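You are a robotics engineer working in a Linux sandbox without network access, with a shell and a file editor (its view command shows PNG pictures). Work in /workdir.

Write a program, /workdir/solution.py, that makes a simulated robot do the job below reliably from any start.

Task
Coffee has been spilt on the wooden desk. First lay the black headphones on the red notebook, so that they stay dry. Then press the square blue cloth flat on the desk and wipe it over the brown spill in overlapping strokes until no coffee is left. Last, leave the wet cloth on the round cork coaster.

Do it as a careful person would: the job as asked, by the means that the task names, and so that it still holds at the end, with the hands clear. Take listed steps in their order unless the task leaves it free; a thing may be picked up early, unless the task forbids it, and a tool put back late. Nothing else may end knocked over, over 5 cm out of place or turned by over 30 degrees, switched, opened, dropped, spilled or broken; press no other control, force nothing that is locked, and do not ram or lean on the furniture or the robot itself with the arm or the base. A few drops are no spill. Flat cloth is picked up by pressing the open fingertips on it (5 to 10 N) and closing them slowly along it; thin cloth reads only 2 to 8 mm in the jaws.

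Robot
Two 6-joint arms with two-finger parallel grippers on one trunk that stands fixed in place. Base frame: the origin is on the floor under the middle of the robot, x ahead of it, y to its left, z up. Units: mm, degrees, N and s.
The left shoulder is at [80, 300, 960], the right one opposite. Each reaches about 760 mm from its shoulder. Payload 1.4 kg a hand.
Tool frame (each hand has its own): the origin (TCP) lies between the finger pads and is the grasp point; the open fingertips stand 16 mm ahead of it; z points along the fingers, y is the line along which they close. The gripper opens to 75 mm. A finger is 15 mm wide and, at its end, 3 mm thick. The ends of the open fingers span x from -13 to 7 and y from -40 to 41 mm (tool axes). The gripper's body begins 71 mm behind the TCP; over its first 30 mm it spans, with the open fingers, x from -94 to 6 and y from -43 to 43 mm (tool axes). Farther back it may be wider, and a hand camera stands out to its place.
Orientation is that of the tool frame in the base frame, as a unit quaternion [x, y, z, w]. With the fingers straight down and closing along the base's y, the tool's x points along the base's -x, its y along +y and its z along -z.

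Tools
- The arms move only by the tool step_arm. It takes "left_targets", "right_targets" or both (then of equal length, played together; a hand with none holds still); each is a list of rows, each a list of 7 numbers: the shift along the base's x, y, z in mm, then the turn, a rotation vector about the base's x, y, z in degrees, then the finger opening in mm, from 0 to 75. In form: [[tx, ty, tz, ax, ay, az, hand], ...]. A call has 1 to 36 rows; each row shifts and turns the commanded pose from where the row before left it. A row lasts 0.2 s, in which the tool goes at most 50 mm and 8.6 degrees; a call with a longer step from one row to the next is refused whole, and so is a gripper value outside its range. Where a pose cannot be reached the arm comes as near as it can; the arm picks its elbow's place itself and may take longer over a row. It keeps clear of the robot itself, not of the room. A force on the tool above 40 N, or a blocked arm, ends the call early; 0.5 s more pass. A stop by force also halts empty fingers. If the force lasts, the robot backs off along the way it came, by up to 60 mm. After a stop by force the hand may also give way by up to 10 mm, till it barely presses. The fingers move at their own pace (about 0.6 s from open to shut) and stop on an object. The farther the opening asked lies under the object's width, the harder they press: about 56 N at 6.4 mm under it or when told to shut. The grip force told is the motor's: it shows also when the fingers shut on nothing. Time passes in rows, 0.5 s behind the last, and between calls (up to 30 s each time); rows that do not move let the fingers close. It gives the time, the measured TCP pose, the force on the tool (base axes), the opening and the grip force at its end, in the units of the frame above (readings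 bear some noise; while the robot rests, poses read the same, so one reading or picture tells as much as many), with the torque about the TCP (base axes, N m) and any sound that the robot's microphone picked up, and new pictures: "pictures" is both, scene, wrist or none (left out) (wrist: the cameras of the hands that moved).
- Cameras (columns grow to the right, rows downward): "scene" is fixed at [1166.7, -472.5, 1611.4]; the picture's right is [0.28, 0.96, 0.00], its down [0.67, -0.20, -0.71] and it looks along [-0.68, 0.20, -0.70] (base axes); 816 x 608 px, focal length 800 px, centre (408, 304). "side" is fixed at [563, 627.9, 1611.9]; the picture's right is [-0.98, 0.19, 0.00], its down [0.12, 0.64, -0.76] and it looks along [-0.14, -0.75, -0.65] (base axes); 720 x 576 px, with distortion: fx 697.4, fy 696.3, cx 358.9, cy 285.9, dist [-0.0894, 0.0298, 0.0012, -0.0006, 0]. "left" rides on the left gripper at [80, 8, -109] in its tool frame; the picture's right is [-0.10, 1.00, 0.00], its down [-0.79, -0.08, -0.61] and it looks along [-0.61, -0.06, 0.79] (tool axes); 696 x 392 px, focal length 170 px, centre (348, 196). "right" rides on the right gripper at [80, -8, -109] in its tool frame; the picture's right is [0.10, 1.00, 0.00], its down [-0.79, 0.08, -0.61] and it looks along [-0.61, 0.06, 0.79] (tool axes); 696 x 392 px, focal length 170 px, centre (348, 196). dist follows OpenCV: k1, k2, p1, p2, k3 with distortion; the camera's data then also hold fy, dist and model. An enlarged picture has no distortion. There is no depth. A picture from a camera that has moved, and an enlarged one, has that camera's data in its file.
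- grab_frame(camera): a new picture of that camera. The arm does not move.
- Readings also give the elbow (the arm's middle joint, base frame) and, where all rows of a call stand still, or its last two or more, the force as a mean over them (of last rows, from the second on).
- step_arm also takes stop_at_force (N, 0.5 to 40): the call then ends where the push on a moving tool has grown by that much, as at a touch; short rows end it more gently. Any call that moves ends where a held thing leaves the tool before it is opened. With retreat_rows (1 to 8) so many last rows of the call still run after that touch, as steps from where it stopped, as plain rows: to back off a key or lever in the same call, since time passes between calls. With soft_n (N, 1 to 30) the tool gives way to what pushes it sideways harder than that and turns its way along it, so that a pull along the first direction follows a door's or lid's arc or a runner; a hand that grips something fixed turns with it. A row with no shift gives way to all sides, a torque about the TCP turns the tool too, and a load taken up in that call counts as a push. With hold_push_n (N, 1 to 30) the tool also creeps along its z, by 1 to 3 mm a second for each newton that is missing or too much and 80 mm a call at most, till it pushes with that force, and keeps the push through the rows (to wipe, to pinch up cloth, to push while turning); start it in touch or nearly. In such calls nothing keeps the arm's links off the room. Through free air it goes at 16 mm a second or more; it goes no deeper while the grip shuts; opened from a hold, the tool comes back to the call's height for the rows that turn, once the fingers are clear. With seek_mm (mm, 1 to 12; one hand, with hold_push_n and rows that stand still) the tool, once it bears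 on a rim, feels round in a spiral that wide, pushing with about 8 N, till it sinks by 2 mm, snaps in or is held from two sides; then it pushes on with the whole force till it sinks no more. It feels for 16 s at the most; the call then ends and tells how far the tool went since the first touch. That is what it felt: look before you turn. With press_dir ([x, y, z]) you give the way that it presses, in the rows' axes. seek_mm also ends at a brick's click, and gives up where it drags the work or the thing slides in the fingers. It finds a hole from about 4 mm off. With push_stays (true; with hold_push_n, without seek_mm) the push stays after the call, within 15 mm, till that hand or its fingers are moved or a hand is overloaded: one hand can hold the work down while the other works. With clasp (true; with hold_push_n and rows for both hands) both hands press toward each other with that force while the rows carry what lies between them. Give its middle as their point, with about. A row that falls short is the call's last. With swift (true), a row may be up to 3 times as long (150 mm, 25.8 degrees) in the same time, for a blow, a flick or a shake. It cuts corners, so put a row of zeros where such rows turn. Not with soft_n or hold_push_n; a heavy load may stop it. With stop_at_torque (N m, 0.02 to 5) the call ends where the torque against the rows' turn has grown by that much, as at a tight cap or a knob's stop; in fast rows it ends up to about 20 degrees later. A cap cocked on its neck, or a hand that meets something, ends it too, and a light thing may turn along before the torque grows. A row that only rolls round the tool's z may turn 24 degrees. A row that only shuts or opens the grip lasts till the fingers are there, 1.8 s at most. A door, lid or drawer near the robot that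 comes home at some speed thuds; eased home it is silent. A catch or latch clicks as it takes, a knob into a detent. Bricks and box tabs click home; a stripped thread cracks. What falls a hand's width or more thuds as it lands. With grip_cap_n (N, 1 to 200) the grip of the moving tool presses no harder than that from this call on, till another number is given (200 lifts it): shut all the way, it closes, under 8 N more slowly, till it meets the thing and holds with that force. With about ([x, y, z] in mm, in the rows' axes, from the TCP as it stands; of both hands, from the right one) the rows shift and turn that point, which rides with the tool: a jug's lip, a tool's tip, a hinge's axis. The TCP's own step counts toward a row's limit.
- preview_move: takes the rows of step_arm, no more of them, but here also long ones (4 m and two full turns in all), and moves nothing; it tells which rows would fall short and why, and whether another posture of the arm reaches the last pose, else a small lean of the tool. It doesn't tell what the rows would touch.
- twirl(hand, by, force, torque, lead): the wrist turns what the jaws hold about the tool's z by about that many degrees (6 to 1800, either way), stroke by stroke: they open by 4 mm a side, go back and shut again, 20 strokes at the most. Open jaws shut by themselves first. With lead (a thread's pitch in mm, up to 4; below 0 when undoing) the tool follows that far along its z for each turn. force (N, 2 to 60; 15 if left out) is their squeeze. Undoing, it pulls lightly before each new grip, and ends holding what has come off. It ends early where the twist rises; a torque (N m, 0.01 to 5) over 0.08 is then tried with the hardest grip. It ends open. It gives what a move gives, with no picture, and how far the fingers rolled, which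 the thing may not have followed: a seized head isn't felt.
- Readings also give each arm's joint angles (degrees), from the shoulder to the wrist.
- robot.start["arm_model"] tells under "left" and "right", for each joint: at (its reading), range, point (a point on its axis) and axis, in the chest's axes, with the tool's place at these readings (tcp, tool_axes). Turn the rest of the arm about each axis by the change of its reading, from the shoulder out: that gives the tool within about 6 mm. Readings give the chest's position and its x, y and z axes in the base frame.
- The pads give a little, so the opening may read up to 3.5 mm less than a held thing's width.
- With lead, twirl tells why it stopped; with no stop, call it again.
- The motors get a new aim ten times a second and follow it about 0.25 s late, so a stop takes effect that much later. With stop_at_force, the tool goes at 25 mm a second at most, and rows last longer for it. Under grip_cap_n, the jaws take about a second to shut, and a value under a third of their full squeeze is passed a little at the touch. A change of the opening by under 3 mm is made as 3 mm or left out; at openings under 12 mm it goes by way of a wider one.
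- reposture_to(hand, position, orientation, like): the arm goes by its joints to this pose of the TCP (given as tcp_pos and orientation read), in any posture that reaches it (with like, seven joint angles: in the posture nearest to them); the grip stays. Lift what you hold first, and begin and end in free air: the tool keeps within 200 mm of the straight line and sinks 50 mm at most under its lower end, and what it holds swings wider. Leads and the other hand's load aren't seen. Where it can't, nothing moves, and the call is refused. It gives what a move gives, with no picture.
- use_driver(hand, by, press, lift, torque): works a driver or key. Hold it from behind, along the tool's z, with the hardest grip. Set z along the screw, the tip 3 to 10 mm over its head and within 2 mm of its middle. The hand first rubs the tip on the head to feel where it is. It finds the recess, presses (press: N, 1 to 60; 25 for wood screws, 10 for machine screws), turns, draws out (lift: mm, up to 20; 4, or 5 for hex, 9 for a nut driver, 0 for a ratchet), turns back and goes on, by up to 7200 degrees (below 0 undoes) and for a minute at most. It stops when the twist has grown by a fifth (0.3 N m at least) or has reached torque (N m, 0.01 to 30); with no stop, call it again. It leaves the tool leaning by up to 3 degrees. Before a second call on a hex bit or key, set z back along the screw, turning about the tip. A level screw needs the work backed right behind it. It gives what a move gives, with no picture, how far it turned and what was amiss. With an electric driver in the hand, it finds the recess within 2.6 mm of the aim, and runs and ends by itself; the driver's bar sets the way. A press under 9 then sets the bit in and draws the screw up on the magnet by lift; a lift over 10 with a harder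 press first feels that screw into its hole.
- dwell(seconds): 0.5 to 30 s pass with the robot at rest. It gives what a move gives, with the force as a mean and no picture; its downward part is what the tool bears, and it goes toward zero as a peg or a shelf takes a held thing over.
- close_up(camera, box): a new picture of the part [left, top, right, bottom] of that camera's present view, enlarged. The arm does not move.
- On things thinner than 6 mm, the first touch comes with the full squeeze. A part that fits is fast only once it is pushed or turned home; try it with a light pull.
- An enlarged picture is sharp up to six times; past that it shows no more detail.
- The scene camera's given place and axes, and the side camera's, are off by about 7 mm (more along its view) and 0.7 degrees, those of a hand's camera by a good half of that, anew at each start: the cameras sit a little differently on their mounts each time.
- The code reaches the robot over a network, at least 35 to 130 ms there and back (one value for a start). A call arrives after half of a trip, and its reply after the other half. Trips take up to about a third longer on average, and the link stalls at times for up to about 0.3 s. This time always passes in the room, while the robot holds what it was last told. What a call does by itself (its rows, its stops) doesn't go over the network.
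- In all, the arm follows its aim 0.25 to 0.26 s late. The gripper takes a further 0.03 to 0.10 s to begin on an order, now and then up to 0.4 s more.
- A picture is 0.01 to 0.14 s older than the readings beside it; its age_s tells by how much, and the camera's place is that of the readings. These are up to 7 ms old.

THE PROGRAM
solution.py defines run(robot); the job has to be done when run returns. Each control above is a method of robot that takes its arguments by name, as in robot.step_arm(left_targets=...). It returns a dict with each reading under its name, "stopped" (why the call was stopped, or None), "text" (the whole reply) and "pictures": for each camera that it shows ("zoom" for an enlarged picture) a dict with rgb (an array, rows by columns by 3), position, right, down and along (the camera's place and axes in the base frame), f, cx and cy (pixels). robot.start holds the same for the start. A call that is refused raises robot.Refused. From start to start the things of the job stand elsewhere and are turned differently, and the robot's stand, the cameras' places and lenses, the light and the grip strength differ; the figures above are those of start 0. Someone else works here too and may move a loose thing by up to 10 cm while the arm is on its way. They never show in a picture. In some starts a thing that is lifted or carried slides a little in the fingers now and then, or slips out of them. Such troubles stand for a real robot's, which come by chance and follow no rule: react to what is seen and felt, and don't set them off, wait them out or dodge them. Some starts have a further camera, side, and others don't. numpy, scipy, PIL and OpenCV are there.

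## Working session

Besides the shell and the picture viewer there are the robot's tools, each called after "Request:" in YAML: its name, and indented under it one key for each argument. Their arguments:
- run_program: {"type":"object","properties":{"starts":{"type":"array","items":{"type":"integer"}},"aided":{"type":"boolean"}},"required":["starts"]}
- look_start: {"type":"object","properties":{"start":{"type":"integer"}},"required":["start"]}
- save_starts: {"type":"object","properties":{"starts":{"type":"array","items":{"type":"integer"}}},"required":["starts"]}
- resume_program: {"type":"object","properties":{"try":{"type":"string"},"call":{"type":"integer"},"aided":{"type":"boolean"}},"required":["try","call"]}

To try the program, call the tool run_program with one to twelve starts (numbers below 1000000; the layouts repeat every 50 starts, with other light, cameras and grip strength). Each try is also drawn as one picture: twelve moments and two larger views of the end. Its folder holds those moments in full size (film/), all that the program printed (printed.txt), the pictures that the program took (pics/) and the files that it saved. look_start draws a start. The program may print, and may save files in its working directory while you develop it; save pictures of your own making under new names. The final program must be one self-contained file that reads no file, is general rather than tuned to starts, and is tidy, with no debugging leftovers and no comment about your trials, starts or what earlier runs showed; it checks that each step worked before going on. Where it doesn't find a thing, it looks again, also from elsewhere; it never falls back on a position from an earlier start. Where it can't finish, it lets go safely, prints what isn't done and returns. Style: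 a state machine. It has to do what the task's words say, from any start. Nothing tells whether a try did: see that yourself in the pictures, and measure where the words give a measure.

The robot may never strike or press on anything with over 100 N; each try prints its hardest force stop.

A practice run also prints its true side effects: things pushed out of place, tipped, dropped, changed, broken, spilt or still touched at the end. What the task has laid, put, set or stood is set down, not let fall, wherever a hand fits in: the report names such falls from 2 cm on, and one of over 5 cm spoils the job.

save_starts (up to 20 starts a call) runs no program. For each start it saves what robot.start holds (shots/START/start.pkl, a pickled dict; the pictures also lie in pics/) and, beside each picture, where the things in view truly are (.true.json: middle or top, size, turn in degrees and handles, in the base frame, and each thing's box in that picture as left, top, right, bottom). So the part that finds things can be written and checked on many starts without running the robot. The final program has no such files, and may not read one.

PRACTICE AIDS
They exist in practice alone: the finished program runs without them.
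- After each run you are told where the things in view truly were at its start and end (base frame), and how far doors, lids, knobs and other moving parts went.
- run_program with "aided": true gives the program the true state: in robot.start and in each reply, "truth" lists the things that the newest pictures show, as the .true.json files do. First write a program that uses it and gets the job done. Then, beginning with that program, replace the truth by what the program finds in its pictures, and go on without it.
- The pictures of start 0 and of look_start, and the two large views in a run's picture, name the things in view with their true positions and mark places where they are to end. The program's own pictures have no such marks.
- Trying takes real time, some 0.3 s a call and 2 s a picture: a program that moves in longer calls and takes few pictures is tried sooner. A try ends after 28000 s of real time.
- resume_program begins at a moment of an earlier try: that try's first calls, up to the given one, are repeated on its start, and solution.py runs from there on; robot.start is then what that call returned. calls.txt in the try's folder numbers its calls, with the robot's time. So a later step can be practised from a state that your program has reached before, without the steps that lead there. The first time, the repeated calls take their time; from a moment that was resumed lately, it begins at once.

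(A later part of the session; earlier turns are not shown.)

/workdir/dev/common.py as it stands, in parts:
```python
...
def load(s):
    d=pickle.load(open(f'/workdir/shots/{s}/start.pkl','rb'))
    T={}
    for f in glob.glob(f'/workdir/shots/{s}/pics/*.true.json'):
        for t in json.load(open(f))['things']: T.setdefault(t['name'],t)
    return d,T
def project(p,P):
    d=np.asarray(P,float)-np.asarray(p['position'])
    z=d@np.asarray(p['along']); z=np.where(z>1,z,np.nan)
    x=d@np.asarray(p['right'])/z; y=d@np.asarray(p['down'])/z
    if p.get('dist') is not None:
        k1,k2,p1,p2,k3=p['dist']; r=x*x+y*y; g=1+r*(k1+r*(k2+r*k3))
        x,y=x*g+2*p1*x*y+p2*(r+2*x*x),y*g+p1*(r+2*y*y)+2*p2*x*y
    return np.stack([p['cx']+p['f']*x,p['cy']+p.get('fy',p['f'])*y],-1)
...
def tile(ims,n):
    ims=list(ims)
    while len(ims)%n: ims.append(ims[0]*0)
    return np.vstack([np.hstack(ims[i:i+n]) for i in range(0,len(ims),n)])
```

View /workdir/out/ov0.png

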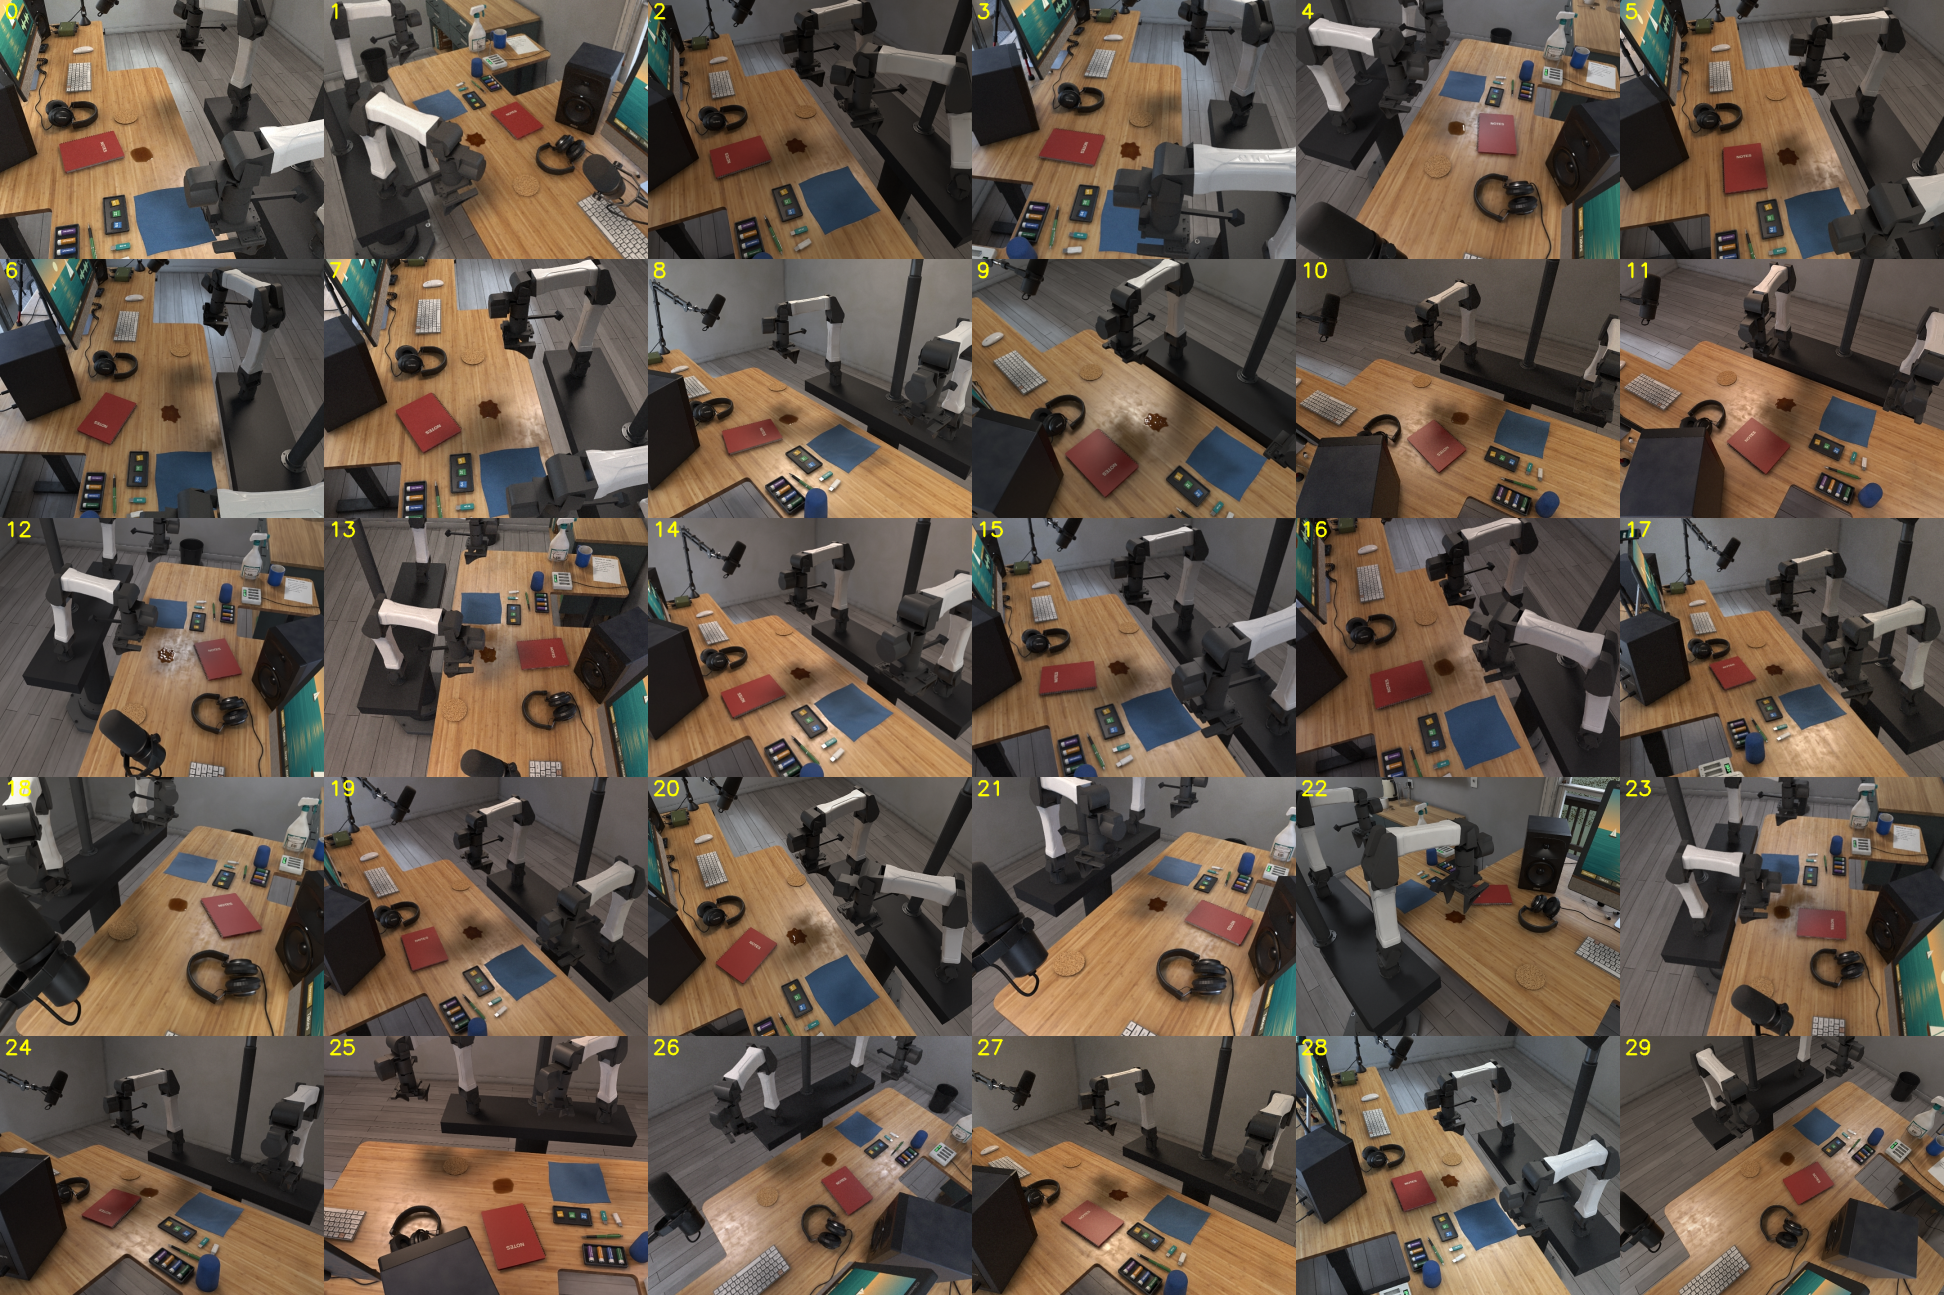

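View /workdir/out/ov1.png

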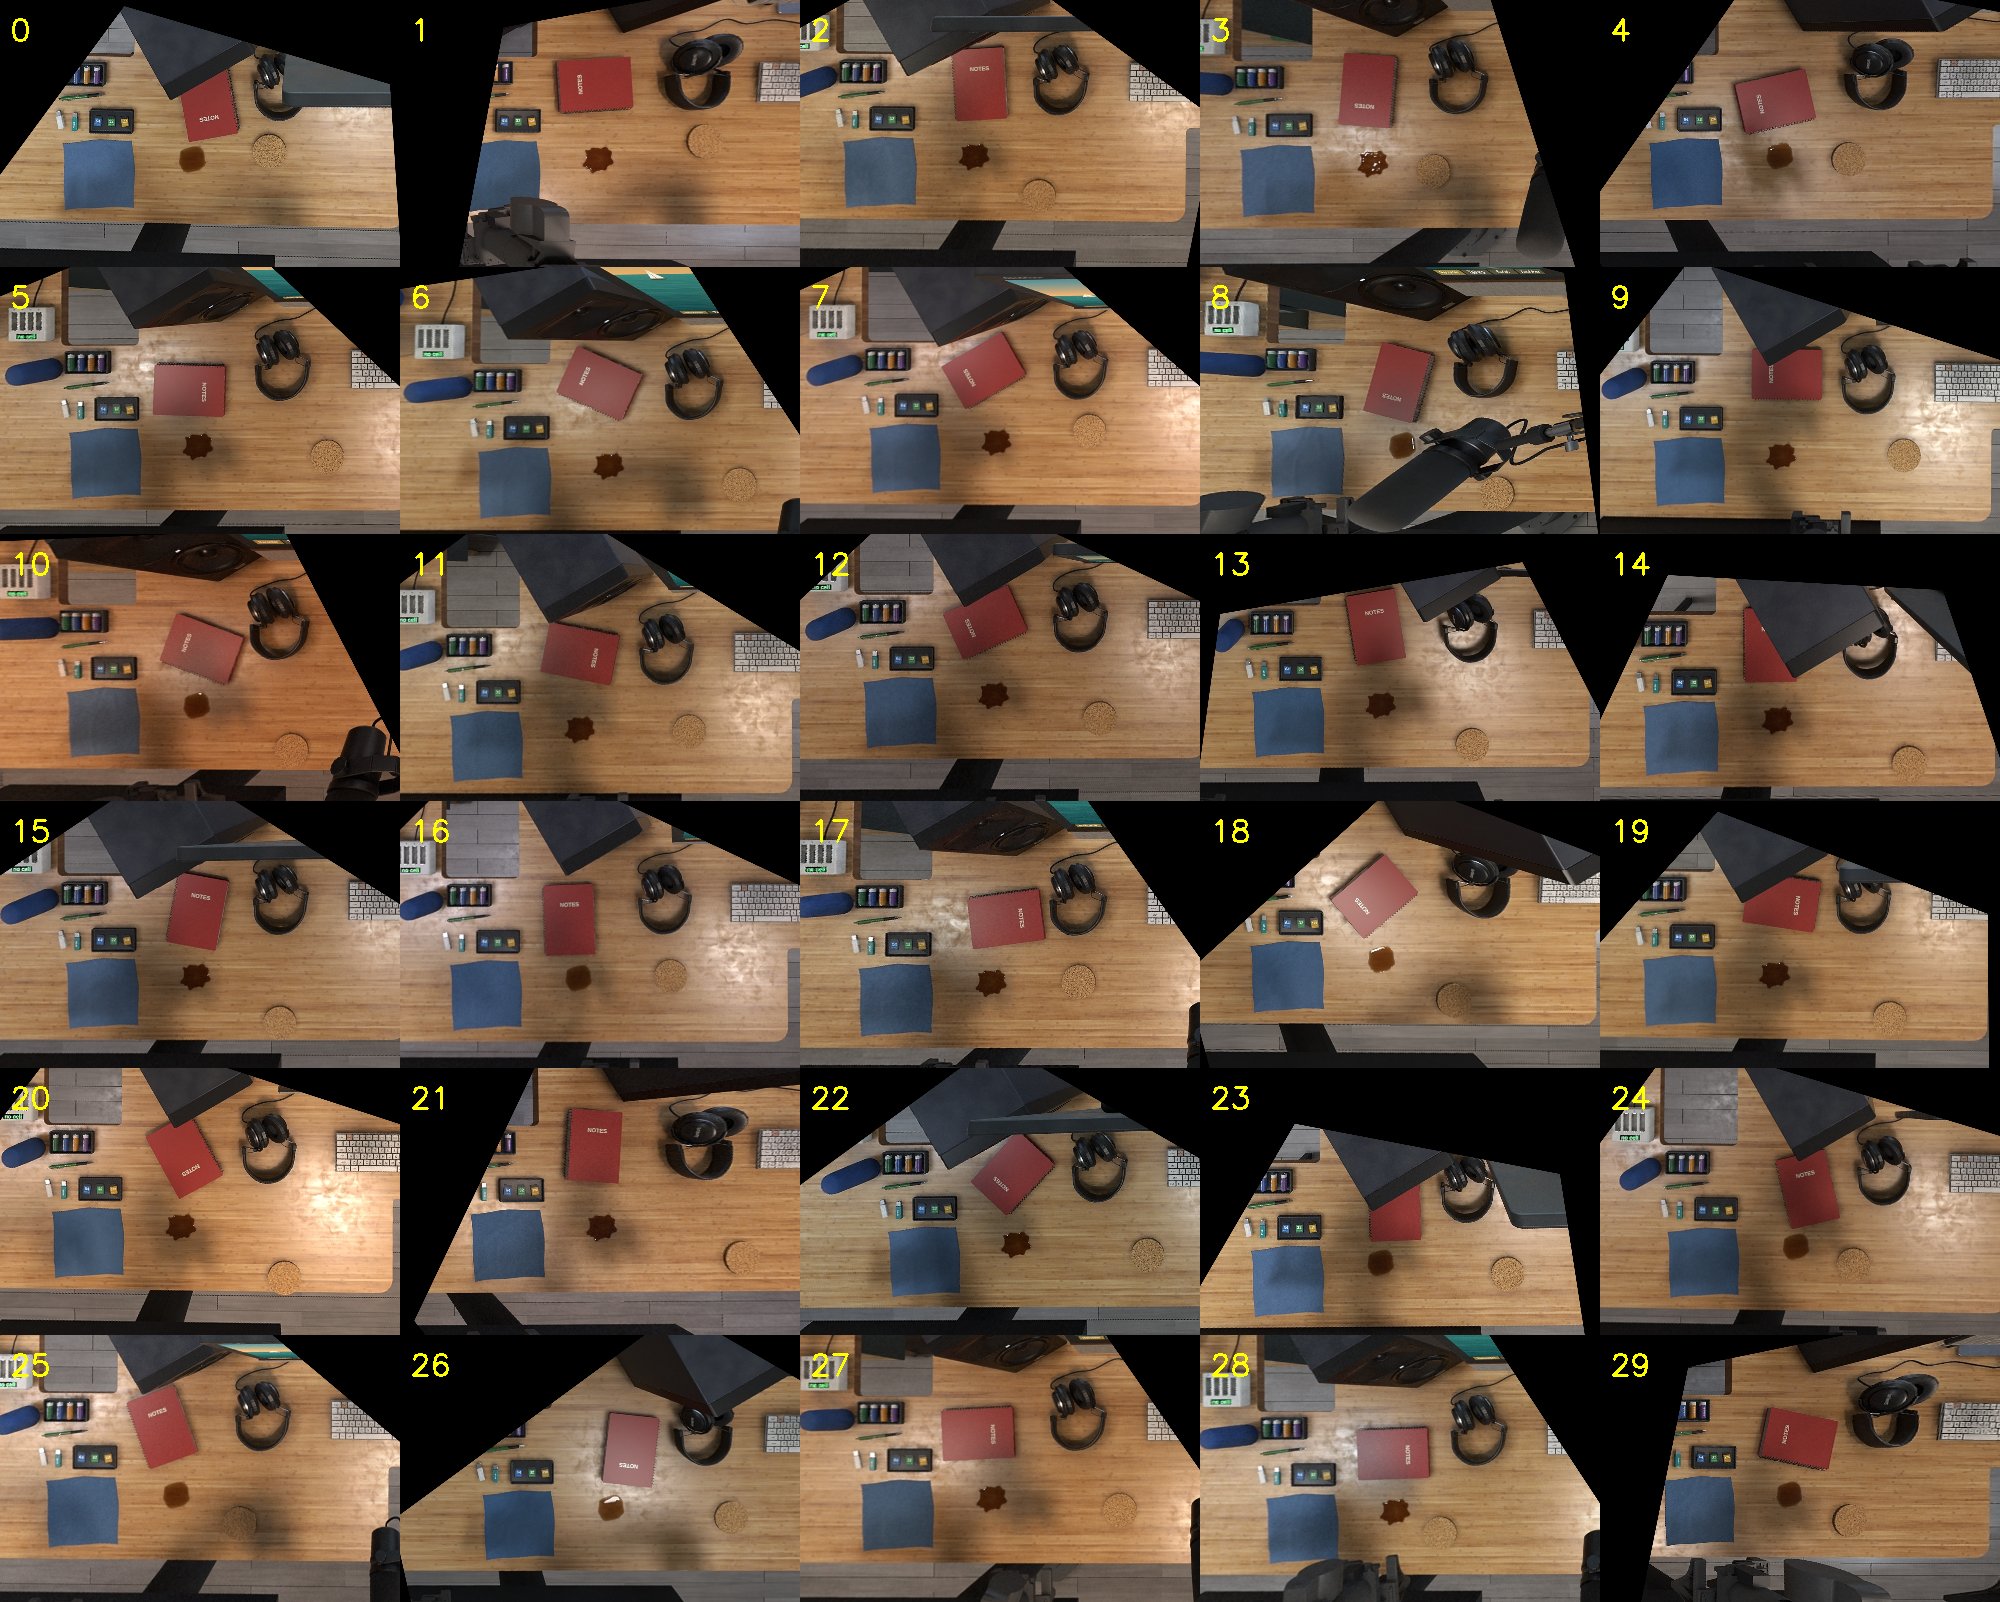

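```bash
cd /workdir/dev; cat > hp.py <<'E'
from common import *
ims=[]
for s,c in [(3,'scene'),(10,'scene'),(21,'scene'),(1,'scene'),(13,'scene'),(22,'side'),(18,'side'),(21,'side')]:
    d,T=load(s); p=d['pictures'][c]
    u,v=project(p,T['headphones']['centre']).astype(int)
    im=cv2.getRectSubPix(p['rgb'],(220,200),(float(u),float(v)))
    im=(255*(im/255.)**0.6).astype(np.uint8)
    ims.append(cv2.resize(im[:,:,::-1],None,fx=2.2,fy=2.2,interpolation=cv2.INTER_CUBIC))
cv2.imwrite('../out/a.png',tile(ims,4))
E
python3 hp.py
```

```text
(no output)
```

View /workdir/out/a.png

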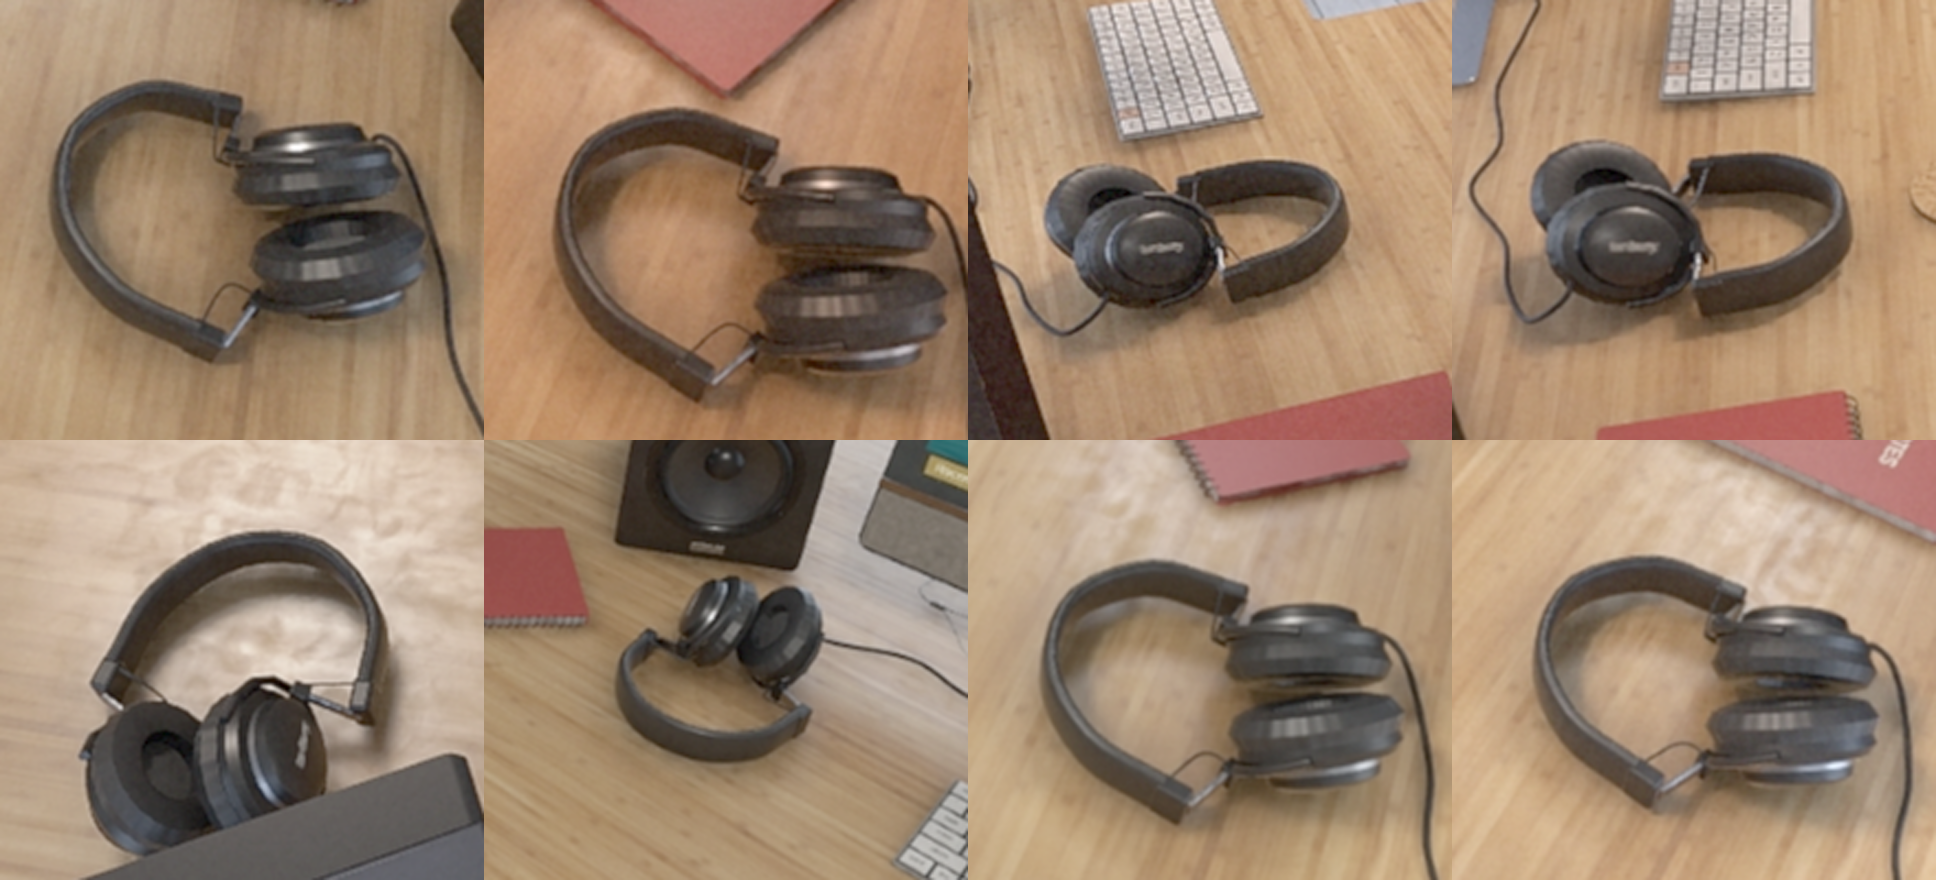

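```bash
cd /workdir/dev; cat > kin.py <<'E'
import numpy as np
from scipy.spatial.transform import Rotation as Rot
def rotv(v): return Rot.from_rotvec(np.radians(v)).as_matrix()
class Chain:
    def __init__(s,start,hand):
        m=start['arm_model'][hand]; C=np.array(start['chest axes']).T; c=np.array(start['chest position'])
        s.idx=[i for i,a in enumerate(m['axis']) if np.linalg.norm(a)>0]
        s.at=np.array(m['at'])[s.idx]; s.lim=np.array(m['range'])[s.idx]
        s.pt=np.array(m['point'])[s.idx]@C.T+c; s.ax=np.array(m['axis'])[s.idx]@C.T
        s.ax/=np.linalg.norm(s.ax,axis=1)[:,None]
        s.tcp=C@np.array(m['tcp'])+c; s.R=Rot.from_matrix(C@np.array(m['tool_axes']).T).as_matrix()
    def fk(s,q):
        R=np.eye(3); t=np.zeros(3); pts=[];axs=[]
        for p,a,d in zip(s.pt,s.ax,q-s.at):
            pts.append(R@p+t); axs.append(R@a)
            r=rotv(a*d); t=t+R@(p-r@p); R=R@r
        return R@s.tcp+t,R@s.R,np.array(pts),np.array(axs)
    def ik(s,p,R,q=None,margin=3):
        q=s.at.copy() if q is None else q.copy()
        for i in range(60):
            P,Q,pts,axs=s.fk(q)
            e=np.r_[p-P,200*Rot.from_matrix(R@Q.T).as_rotvec()]
            if np.linalg.norm(e)<0.3: break
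            J=np.vstack([np.cross(axs,P-pts).T,200*axs.T])
            dq=np.degrees(np.linalg.solve(J.T@J+100*np.eye(6),J.T@e))
            dq*=min(1,20/np.abs(dq).max())
            q=np.clip(q+dq,s.lim[:,0]+margin,s.lim[:,1]-margin)
        return q,np.linalg.norm(e)
DOWN=np.diag([-1.,1,-1])
def pose(yaw,tilt=0,az=0):
    a=np.radians(az)
    return rotv(np.array([np.sin(a),-np.cos(a),0])*tilt)@rotv([0,0,yaw])@DOWN
E
cat > reach.py <<'E'
from common import *; from kin import *
d,T=load(2); ch=Chain(d,'right'); print(ch.at,ch.pt)
for name,p in [('band far',(625,-445,858)),('band far2',(625,-495,858)),('nb far',(620,-150,872)),('nb',(600,-110,872)),('cloth far',(423,148,836)),('cloth',(373,98,836)),('cloth near',(323,48,836)),('spill',(480,-130,836)),('coaster',(527,-488,836)),('coaster',(284,-435,836)),('over cloth',(423,148,1036)),('over band',(625,-445,960)),('over coaster',(527,-488,1036))]:
    p=np.array(p,float); az=np.degrees(np.arctan2(p[1]+300,p[0]-60))
    print(name,p,round(az),round(np.hypot(p[1]+300,p[0]-60)))
    for yaw in [0,90,-90,az]:
        for tilt in range(0,70,2):
            q,e=ch.ik(p,pose(yaw,tilt,az))
            if e<1 and q[2]<160: print('    yaw',round(yaw),'tilt',tilt,q.round()); break
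E
python3 reach.py
```

```text
[ 4.38  8.34 87.49 83.93 89.61  4.4 ] [[  60.04    -300.112    919.3    ]
 [  79.94032 -298.51598  960.2    ]
 [ 118.1409  -295.62362 1221.4    ]
 [ 367.24472 -276.57344 1256.2    ]
 [ 406.94532 -273.58138 1182.4    ]
 [ 367.64476 -276.37352 1146.9    ]]
band far [ 625. -445.  858.] -14 583
    yaw 0 tilt 26 [-13.  69.  25.  59.  91. -13.]
    yaw 90 tilt 14 [ -10.   69.   28.   70.   91. -100.]
    yaw -90 tilt 18 [-19.  75.  14.  73.  89.  71.]
    yaw -14 tilt 26 [-14.  71.  23.  61.  90.   0.]
band far2 [ 625. -495.  858.] -19 598
    yaw 0 tilt 30 [-18.  67.  32.  51.  91. -18.]
    yaw 90 tilt 16 [ -15.   71.   23.   69.   91. -105.]
    yaw -90 tilt 24 [-23.  67.  32.  57.  88.  67.]
    yaw -19 tilt 30 [-19.  68.  29.  53.  90.  -0.]
nb far [ 620. -150.  872.] 15 580
    yaw 0 tilt 26 [14. 68. 25. 61. 89. 14.]
    yaw 90 tilt 20 [ 20.  65.  32.  63.  92. -71.]
    yaw -90 tilt 14 [ 10.  67.  28.  71.  89. 101.]
    yaw 15 tilt 26 [15. 70. 22. 63. 90.  0.]
nb [ 600. -110.  872.] 19 572
    yaw 0 tilt 24 [18. 69. 23. 64. 89. 18.]
    yaw 90 tilt 18 [ 24.  69.  24.  70.  91. -66.]
    yaw -90 tilt 12 [ 15.  65.  31.  72.  89. 105.]
    yaw 19 tilt 24 [19. 73. 14. 69. 90.  0.]
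cloth far [423. 148. 836.] 51 577
    yaw 0 tilt 20 [47. 72. 25. 63. 89. 48.]
    yaw 90 tilt 22 [ 54.  69.  30.  59.  91. -36.]
    yaw 51 tilt 24 [51. 70. 29. 57. 90.  0.]
cloth [373.  98. 836.] 52 506
    yaw 0 tilt 4 [48. 69. 30. 77. 90. 48.]
    yaw 90 tilt 6 [ 55.  68.  31.  75.  90. -35.]
    yaw 52 tilt 8 [52. 68. 31. 73. 90.  0.]
cloth near [323.  48. 836.] 53 436
    yaw 0 tilt 0 [49. 49. 68. 63. 90. 49.]
    yaw 90 tilt 0 [ 56.  51.  64.  65.  90. -34.]
    yaw 53 tilt 0 [53. 53. 60. 67. 90.  0.]
spill [ 480. -130.  836.] 22 453
    yaw 0 tilt 0 [20. 58. 52. 71. 90. 20.]
    yaw 90 tilt 0 [ 27.  51.  65.  65.  90. -63.]
    yaw -90 tilt 0 [ 17.  43.  79.  58.  90. 107.]
    yaw 22 tilt 0 [22. 59. 50. 71. 90.  0.]
coaster [ 527. -488.  836.] -22 503
    yaw 0 tilt 6 [-20.  70.  27.  77.  90. -20.]
    yaw 90 tilt 0 [ -17.   56.   55.   69.   90. -107.]
    yaw -90 tilt 0 [-26.  72.  24.  84.  90.  64.]
    yaw -22 tilt 6 [-22.  74.  19.  81.  90.  -0.]
coaster [ 284. -435.  836.] -31 262
    yaw 0 tilt 0 [-27.  15. 122.  43.  90. -27.]
    yaw 90 tilt 0 [ -22.    4.  136.   40.   90. -112.]
    yaw -90 tilt 0 [-39.  13. 125.  42.  90.  51.]
    yaw -31 tilt 0 [-31.  16. 121.  43.  90.   0.]
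over cloth [ 423.  148. 1036.] 51 577
    yaw 0 tilt 38 [47. 54. 20. 68. 88. 48.]
    yaw 90 tilt 40 [ 54.  51.  26.  63.  92. -37.]
    yaw 51 tilt 42 [51. 51. 25. 62. 90. -0.]
over band [ 625. -445.  960.] -14 583
    yaw 0 tilt 34 [-13.  60.  23.  63.  91. -13.]
    yaw 90 tilt 22 [ -10.   59.   26.   73.   92. -100.]
    yaw -90 tilt 28 [-19.  56.  31.  64.  88.  71.]
    yaw -14 tilt 34 [-14.  62.  18.  66.  90.  -0.]
over coaster [ 527. -488. 1036.] -22 503
    yaw 0 tilt 28 [-20.  44.  32.  76.  91. -20.]
    yaw 90 tilt 16 [ -17.   41.   39.   84.   91. -107.]
    yaw -90 tilt 22 [-27.  45.  30.  83.  88.  63.]
    yaw -22 tilt 28 [-22.  46.  28.  78.  90.  -0.]
```

```bash
cd /workdir/dev; cat > base.py <<'E'

import cv2
class Arm:
    def __init__(s,robot,hand):
        s.r=robot; s.h=hand; s.ch=Chain(robot.start,hand); s.rep=robot.start
        s.sync(); s.gap=75.; s.truth={}
        s.note(robot.start)
    def sync(s):
        s.p=s.pos().copy(); s.R=s.rot()
    def pos(s): return np.array(s.rep[s.h+'_tcp_pos'])
    def rot(s): return Rot.from_quat(s.rep[s.h+'_orientation']).as_matrix()
    def note(s,rep):
        t=rep.get('truth')
        if t:
            if isinstance(t,dict): t=t.get('things',t)
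            for x in t: s.truth[x['name']]=x
    def log(s,tag):
        r=s.rep;h=s.h
        print(f"{tag:10s} t={r['time']} cmd={s.p.round(0)} err={(s.pos()-s.p).round(1)} rot={np.degrees(Rot.from_matrix(s.rot()@s.R.T).as_rotvec()).round(1)} F={r[h+'_ft_force']} M={r[h+'_moment']} gap={r[h+'_finger_gap']} gf={r[h+'_grasp_force']} stop={r['stopped']}")
    def rows(s,p,R=None,gap=None,step=35,turn=7,n=None):
        R=s.R if R is None else R; p=np.array(p,float)
        d=p-s.p; w=np.degrees(Rot.from_matrix(R@s.R.T).as_rotvec())
        n=n or max(1,int(np.ceil(max(np.linalg.norm(d)/step,np.linalg.norm(w)/turn))))
        g0=s.gap; s.gap=g0 if gap is None else gap
        s.p=p; s.R=R
        return [[*map(float,d/n),*map(float,w/n),float(g0+(s.gap-g0)*(i+1)/n)] for i in range(n)]
    def run(s,rows,tag='',verbose=False,**k):
        k.setdefault('pictures','none')
        for i in range(0,len(rows),36):
            s.rep=s.r.step_arm(**{s.h+'_targets':rows[i:i+36]},**k); s.note(s.rep)
            if s.rep['stopped']: break
        s.log(tag)
        if verbose or s.rep['stopped']: print('   TEXT',[l for l in s.rep['text'].split('\n') if not l.startswith(('left_','right_','chest','time'))])
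        return s.rep
    def go(s,p,R=None,gap=None,tag='',step=35,n=None,**k):
        return s.run(s.rows(p,R,gap,step,n=n),tag,**k)
    def zoom(s,cam,P,half=110):
        p=s.r.start['pictures'][cam]; d=np.array(P)-p['position']; z=d@p['along']
        u=p['cx']+p['f']*(d@p['right'])/z; v=p['cy']+p['f']*(d@p['down'])/z
        H,W=p['rgb'].shape[:2]; hw=half*W/H
        u=np.clip(u,hw,W-hw); v=np.clip(v,half,H-half)
        r=s.r.close_up(camera=cam,box=[int(u-hw),int(v-half),int(u+hw),int(v+half)]); s.note(r)
        return r
E
cat > e1.py <<'E'
def run(robot):
    a=Arm(robot,'right'); T=a.truth
    hp=np.array(T['headphones']['centre']); nb=np.array(T['notebook']['centre'])
    g=hp+[-96,0,-6]
    R=pose(90)
    a.go(g+[-20,0,90],R,tag='above',pictures='wrist',verbose=True)
    a.go(a.p,tag='still',n=2)
    a.go(a.p,tag='still',n=2)
    a.go(g+[0,0,60],R,tag='above2',pictures='wrist')
    a.go(g,R,tag='down',step=15,pictures='wrist')
    r=a.zoom('scene',hp); print(r.keys(), r['text'], {k:(v if k!='rgb' else v.shape) for k,v in r['pictures']['zoom'].items()})
    a.go(a.p,gap=0,tag='close',n=5,pictures='wrist')
    print(T['headphones'])
    a.go(g+[0,0,60],tag='lift',step=12,pictures='wrist')
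    a.zoom('scene',hp);a.zoom('side',hp)
    print(T['headphones'])
    t=np.r_[nb[:2]+[-110,0],g[2]+13]
    a.go(t+[0,0,50],tag='carry',step=25,pictures='wrist')
    print(T['headphones'])
    for i in range(7):
        a.go(a.p+[0,0,-8],tag='lower',n=2,pictures='scene')
        print(T['headphones'])
    a.go(a.p,gap=40,tag='open',n=8,pictures='wrist')
    print(T['headphones'])
    a.go(a.p+[0,0,70],gap=60,tag='up',step=15,pictures='both')
    print(T['headphones'])
    a.zoom('side',nb)
E
cat kin.py base.py e1.py > ../solution.py
```

```text
(no output)
```

Request:
run_program:
  starts: [23]
  aided: true

```text
start 23: the program ran to its end; ended at 27 s after 21 calls; force stops 0; side effects: none; picture: runs/003_start23/film.png
truly, at the start (base frame, mm): headphones middle [621.0, -395.0, 862.0], turned -90.0 degrees; notebook middle [553.0, -175.0, 826.0], turned -88.0 degrees; cleaning cloth middle [323.0, 148.0, 821.0], its own corners [[213.0, 248.0, 821.0], [226.0, 41.0, 821.0], [425.0, 52.0, 821.0], [412.0, 258.0, 822.0]], 100% lying open; coaster middle [340.0, -513.0, 823.0], turned 161.0 degrees; usb stick middle [485.0, 265.0, 824.0], turned -78.0 degrees; usb stick middle [481.0, 220.0, 824.0], turned -90.0 degrees; memory card middle [485.0, 150.0, 825.0], turned -96.0 degrees; memory card middle [485.0, 110.0, 825.0], turned -89.0 degrees; card tray middle [485.0, 110.0, 825.0], turned -90.0 degrees; pen middle [555.0, 200.0, 825.0], turned -83.0 degrees; spare windscreen middle [605.0, 310.0, 868.0], turned -90.0 degrees; memory card middle [485.0, 70.0, 825.0], turned -82.0 degrees; rechargeable cell middle [625.0, 242.0, 831.0], turned -90.0 degrees; rechargeable cell middle [625.0, 212.0, 831.0], turned -90.0 degrees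; cell tray middle [625.0, 195.0, 827.0], turned -90.0 degrees; rechargeable cell middle [625.0, 182.0, 831.0], turned -90.0 degrees
truly, at the end (base frame, mm): headphones middle [541.0, -177.0, 875.0], turned -105.0 degrees; notebook middle [553.0, -175.0, 826.0], turned -88.0 degrees; cleaning cloth middle [323.0, 148.0, 821.0], its own corners [[213.0, 248.0, 821.0], [226.0, 41.0, 821.0], [425.0, 52.0, 821.0], [412.0, 258.0, 822.0]], 100% lying open; coaster middle [340.0, -513.0, 823.0], turned 161.0 degrees; usb stick middle [485.0, 265.0, 824.0], turned -78.0 degrees; usb stick middle [481.0, 220.0, 824.0], turned -90.0 degrees; memory card middle [485.0, 70.0, 825.0], turned -82.0 degrees; memory card middle [485.0, 150.0, 825.0], turned -96.0 degrees; memory card middle [485.0, 110.0, 825.0], turned -89.0 degrees; card tray middle [485.0, 110.0, 825.0], turned -90.0 degrees; pen middle [555.0, 200.0, 825.0], turned -83.0 degrees; spare windscreen middle [605.0, 310.0, 868.0], turned -90.0 degrees; rechargeable cell middle [625.0, 242.0, 831.0], turned -90.0 degrees; rechargeable cell middle [625.0, 212.0, 831.0], turned -90.0 degrees; rechargeable cell middle [625.0, 152.0, 831.0], turned -90.0 degrees; cell tray middle [625.0, 195.0, 827.0], turned -90.0 degrees
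truly, parts that move: ctrl key slides from 0 (shut) to 2 (open) mm: -0 at the start, -0 to -0 on the way, -0 at the end; shift key slides from 0 (shut) to 2 (open) mm: -0 at the start, -0 to -0 on the way, -0 at the end; caps key slides from 0 (shut) to 2 (open) mm: -0 at the start, -0 to -0 on the way, -0 at the end; tab key slides from 0 (shut) to 2 (open) mm: -0 at the start, -0 to -0 on the way, -0 at the end; fn key slides from 0 (shut) to 2 (open) mm: -0 at the start, -0 to -0 on the way, -0 at the end; tick key slides from 0 (shut) to 2 (open) mm: -0 at the start, -0 to -0 on the way, -0 at the end; esc key slides from 0 (shut) to 2 (open) mm: -0 at the start, -0 to -0 on the way, -0 at the end; letter a key slides from 0 (shut) to 2 (open) mm: -0 at the start, -0 to -0 on the way, -0 at the end
=None
{'name': 'headphones', 'centre': [535.0, -175.0, 900.0], 'size': [160.0, 204.0, 83.0], 'yaw': -84.0, 'tilt': 6, 'foot_top_z': [847.0, 954.0]}
lower      t=17.1 cmd=[ 443. -175.  903.] err=[ -9.7  -5.3 -10.3] rot=[-0.7  3.3 -0.7] F=[3.9, 1.1, -2.0] M=[-0.09, 0.35, -0.05] gap=8.8 gf=54.9 stop=None
{'name': 'headphones', 'centre': [534.0, -176.0, 894.0], 'size': [160.0, 204.0, 83.0], 'yaw': -84.0, 'tilt': 5, 'foot_top_z': [840.0, 947.0]}
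lower      t=18.1 cmd=[ 443. -175.  895.] err=[-9.4 -5.4 -8.9] rot=[-0.7  3.  -0.7] F=[6.5, 0.9, -1.7] M=[-0.05, 0.35, -0.04] gap=8.8 gf=55.3 stop=None
{'name': 'headphones', 'centre': [535.0, -175.0, 887.0], 'size': [160.0, 204.0, 83.0], 'yaw': -84.0, 'tilt': 5, 'foot_top_z': [834.0, 940.0]}
lower      t=19.3 cmd=[ 443. -175.  887.] err=[-8.1 -4.5 -5.7] rot=[-0.4  2.5 -0.6] F=[0.4, -1.1, -2.2] M=[-0.06, 0.34, -0.09] gap=8.8 gf=55.0 stop=None
{'name': 'headphones', 'centre': [536.0, -175.0, 884.0], 'size': [160.0, 204.0, 83.0], 'yaw': -84.0, 'tilt': 5, 'foot_top_z': [832.0, 936.0]}
lower      t=20.3 cmd=[ 443. -175.  879.] err=[-8.2 -4.5 -3.1] rot=[-0.4  2.3 -0.6] F=[0.2, -0.2, -1.2] M=[-0.07, 0.32, -0.11] gap=8.8 gf=54.8 stop=None
{'name': 'headphones', 'centre': [536.0, -175.0, 879.0], 'size': [160.0, 204.0, 83.0], 'yaw': -84.0, 'tilt': 4, 'foot_top_z': [828.0, 931.0]}
lower      t=21.3 cmd=[ 443. -175.  871.] err=[-4.8 -2.9  1.1] rot=[ 0.   1.3 -0.8] F=[6.1, 1.6, 1.6] M=[0.2, -0.06, 0.02] gap=8.8 gf=55.0 stop=None
{'name': 'headphones', 'centre': [539.0, -173.0, 877.0], 'size': [160.0, 204.0, 83.0], 'yaw': -84.0, 'tilt': 3, 'foot_top_z': [828.0, 926.0]}
lower      t=22.4 cmd=[ 443. -175.  863.] err=[-2.  -2.   6.1] rot=[ 0.2  0.5 -0.8] F=[4.2, 0.9, 4.2] M=[0.4, -0.08, 0.02] gap=8.8 gf=54.9 stop=None
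{'name': 'headphones', 'centre': [542.0, -173.0, 877.0], 'size': [160.0, 204.0, 83.0], 'yaw': -84.0, 'tilt': 2, 'foot_top_z': [830.0, 924.0]}
open       t=25.2 cmd=[ 443. -175.  863.] err=[ 0.3 -0.7  2.5] rot=[ 0.3 -0.3 -0.2] F=[1.4, 0.5, 0.6] M=[-0.02, 0.03, -0.02] gap=40.5 gf=0.2 stop=None
{'name': 'headphones', 'centre': [541.0, -177.0, 875.0], 'size': [160.0, 204.0, 83.0], 'yaw': -105.0, 'tilt': 3, 'foot_top_z': [827.0, 923.0]}
up         t=26.8 cmd=[ 443. -175.  933.] err=[-0.9 -1.1 -7.9] rot=[-0.4  1.1 -0.2] F=[0.0, -0.4, -1.8] M=[0.05, -0.06, 0.07] gap=60.4 gf=0.3 stop=None
{'name': 'headphones', 'centre': [541.0, -177.0, 875.0], 'size': [160.0, 204.0, 83.0], 'yaw': -105.0, 'tilt': 3, 'foot_top_z': [827.0, 923.0]}
```

```bash
cd /workdir; ls runs/003_start23 runs/003_start23/pics; head -c 3500 runs/003_start23/printed.txt
```

```text
runs/003_start23:
calls.txt
film
film.png
pics
printed.txt
solution.py

runs/003_start23/pics:
000_left.json
000_left.png
000_right.json
000_right.png
000_scene.json
000_scene.png
000_side.json
000_side.png
001_right.json
001_right.png
005_right.json
005_right.png
006_right.json
006_right.png
007_zoom.json
007_zoom.png
008_right.json
008_right.png
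010_right.json
010_right.png
011_zoom.json
011_zoom.png
012_zoom.json
012_zoom.png
013_right.json
013_right.png
014_scene.json
014_scene.png
015_scene.json
015_scene.png
016_scene.json
016_scene.png
017_scene.json
017_scene.png
018_scene.json
018_scene.png
019_scene.json
019_scene.png
020_scene.json
020_scene.png
021_right.json
021_right.png
022_right.json
022_right.png
022_scene.json
022_scene.png
023_zoom.json
023_zoom.png
above      t=3.2 cmd=[ 505. -395.  946.] err=[0.5 1.7 1.7] rot=[-0.1 -0.7 -0.2] F=[-8.8, 1.6, -2.9] M=[-0.02, -0.05, -0.05] gap=75.0 gf=0.0 stop=None
   TEXT ["right joints allow a turn about the tool's z of: [20.0, -20.0]"]
still      t=4.2 cmd=[ 505. -395.  946.] err=[0.6 1.7 1.8] rot=[-0.1 -0.7 -0.2] F=[-6.8, 1.0, -2.5] M=[-0.02, -0.04, -0.01] gap=75.0 gf=0.1 stop=None
still      t=5.3 cmd=[ 505. -395.  946.] err=[0.6 1.7 1.8] rot=[-0.1 -0.7 -0.2] F=[-5.8, 0.9, -2.3] M=[0.0, -0.05, -0.03] gap=75.0 gf=0.1 stop=None
above2     t=6.4 cmd=[ 525. -395.  916.] err=[-1.5  0.6  2.7] rot=[-0.  -0.2 -0.2] F=[-2.7, -0.2, 0.8] M=[0.03, 0.05, -0.01] gap=75.0 gf=0.1 stop=None
down       t=7.8 cmd=[ 525. -395.  856.] err=[1.1 0.2 5.7] rot=[-0.2 -0.8 -0.2] F=[2.0, 0.5, 1.4] M=[0.0, 0.08, 0.02] gap=75.0 gf=0.0 stop=None
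dict_keys(['stopped', 'text', '2.76 times; it has an f, cx and cy of its own', 'truth', 'pictures']) 2.76 times; it has an f, cx and cy of its own {'position': array([1096. , -353.4, 1608.2]), 'right': array([0.1863, 0.9825, 0.    ]), 'down': array([ 0.6761, -0.1282, -0.7256]), 'along': array([-0.7129,  0.1351, -0.6882]), 'f': 2302.5, 'cx': 760.9, 'cy': -230.1, 'age_s': 0.123, 'rgb': (608, 816, 3)}
close      t=10.5 cmd=[ 525. -395.  856.] err=[-2.1  1.   1.2] rot=[ 0.2 -0.  -0.2] F=[-2.0, -0.3, 2.0] M=[0.05, -0.11, 0.04] gap=8.8 gf=55.0 stop=None
{'name': 'headphones', 'centre': [622.0, -383.0, 863.0], 'size': [160.0, 204.0, 83.0], 'yaw': -83.0, 'tilt': 2, 'foot_top_z': [817.0, 909.0]}
lift       t=12.2 cmd=[ 525. -395.  916.] err=[-10.7   0.6  -7.2] rot=[ 0.3  2.4 -0.3] F=[-7.7, 1.0, -3.7] M=[-0.05, 0.23, -0.07] gap=8.8 gf=55.2 stop=None
{'name': 'headphones', 'centre': [614.0, -382.0, 910.0], 'size': [160.0, 204.0, 83.0], 'yaw': -83.0, 'tilt': 4, 'foot_top_z': [860.0, 959.0]}
carry      t=15.0 cmd=[ 443. -175.  919.] err=[ -9.5  -5.6 -12.2] rot=[-0.9  3.6 -0.8] F=[-1.8, -1.7, -4.6] M=[-0.02, 0.29, -0.07] gap=8.8 gf=54.5 stop=None
{'name': 'headphones', 'centre': [535.0, -175.0, 907.0], 'size': [160.0, 204.0, 83.0], 'yaw': -84.0, 'tilt': 6, 'foot_top_z': [853.0, 961.0]}
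lower      t=16.0 cmd=[ 443. -175.  911.] err=[ -9.2  -5.3 -11.3] rot=[-0.8  3.4 -0.7] F=[5.1, 1.1, -1.7] M=[-0.01, 0.34, -0.08] gap=8.8 gf=54.8 stop=None
{'name': 'headphones', 'centre': [535.0, -175.0, 900.0], 'size': [160.0, 204.0, 83.0], 'yaw': -84.0, 'tilt': 6, 'foot_top_z': [847.0, 954.0]}
lower      t=17.1 cmd=[ 443. -175.  903.] err=[ -9.7  -5.3 -10.3] rot=[-0.7  3.3 -0.7] F=[3.9, 1.1, -2.0] M=[-0.09, 0.35, -0.05] gap=8.8 gf=54.9 stop=None
{'name': 'headphones', 'centre': [534.0, -176.0, 894.0], 'size': [160.0, 204.0, 83.0], 'yaw': -84.0, 'tilt': 5, 'foot_top_z': [840.0, 947.0]}
lower      t=18.1 cmd=[ 443. -175.  895.] err=[-9.4 -5.4 -8.9] rot=[-0.7  3.  -0.7] F=[6.5, 0.9, -1.7] M=[-0.05, 0.35, -0.04] gap=8.8 gf=55.3 stop=None
{'name': 'headphones', 'centre': [535.0, -175.0, 887.0], 'size': [160.0, 204.0, 83.0], 'yaw': -84.0, 'tilt': 5, 'foot_top_z': [834.0, 940.0]}
lower      t=19.3 cmd=[ 443. -175.  887.] err=[-8.1 -4.5 -5.7] rot=[-0.4  2.5 -0.6] F=[0.4, -1.1, -2.2] M=[-0.06, 0.34, -0.09] gap=8.8 gf=55.0 stop=None
{'name': 'headphones', 'centre': [536.0, -175.0, 884.0], 'size': [160.0, 204.0, 83.0], 'yaw': -84.0, 'tilt': 5, 'foot_top_z': [832.0, 936.0]}
lower      t=20.3 cmd=[ 443. -175.  879.] err=[-8.2 -4.5 -3.1] rot=[-0.4  2.3 -0.6] F=[0.2, -0.2, -1.2] M=[-0.07, 0.32, -0.11] gap=8.8 gf=54.8 stop=None
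{'name': 'headphones', 'centre': [536.0, -175.0, 879.
```

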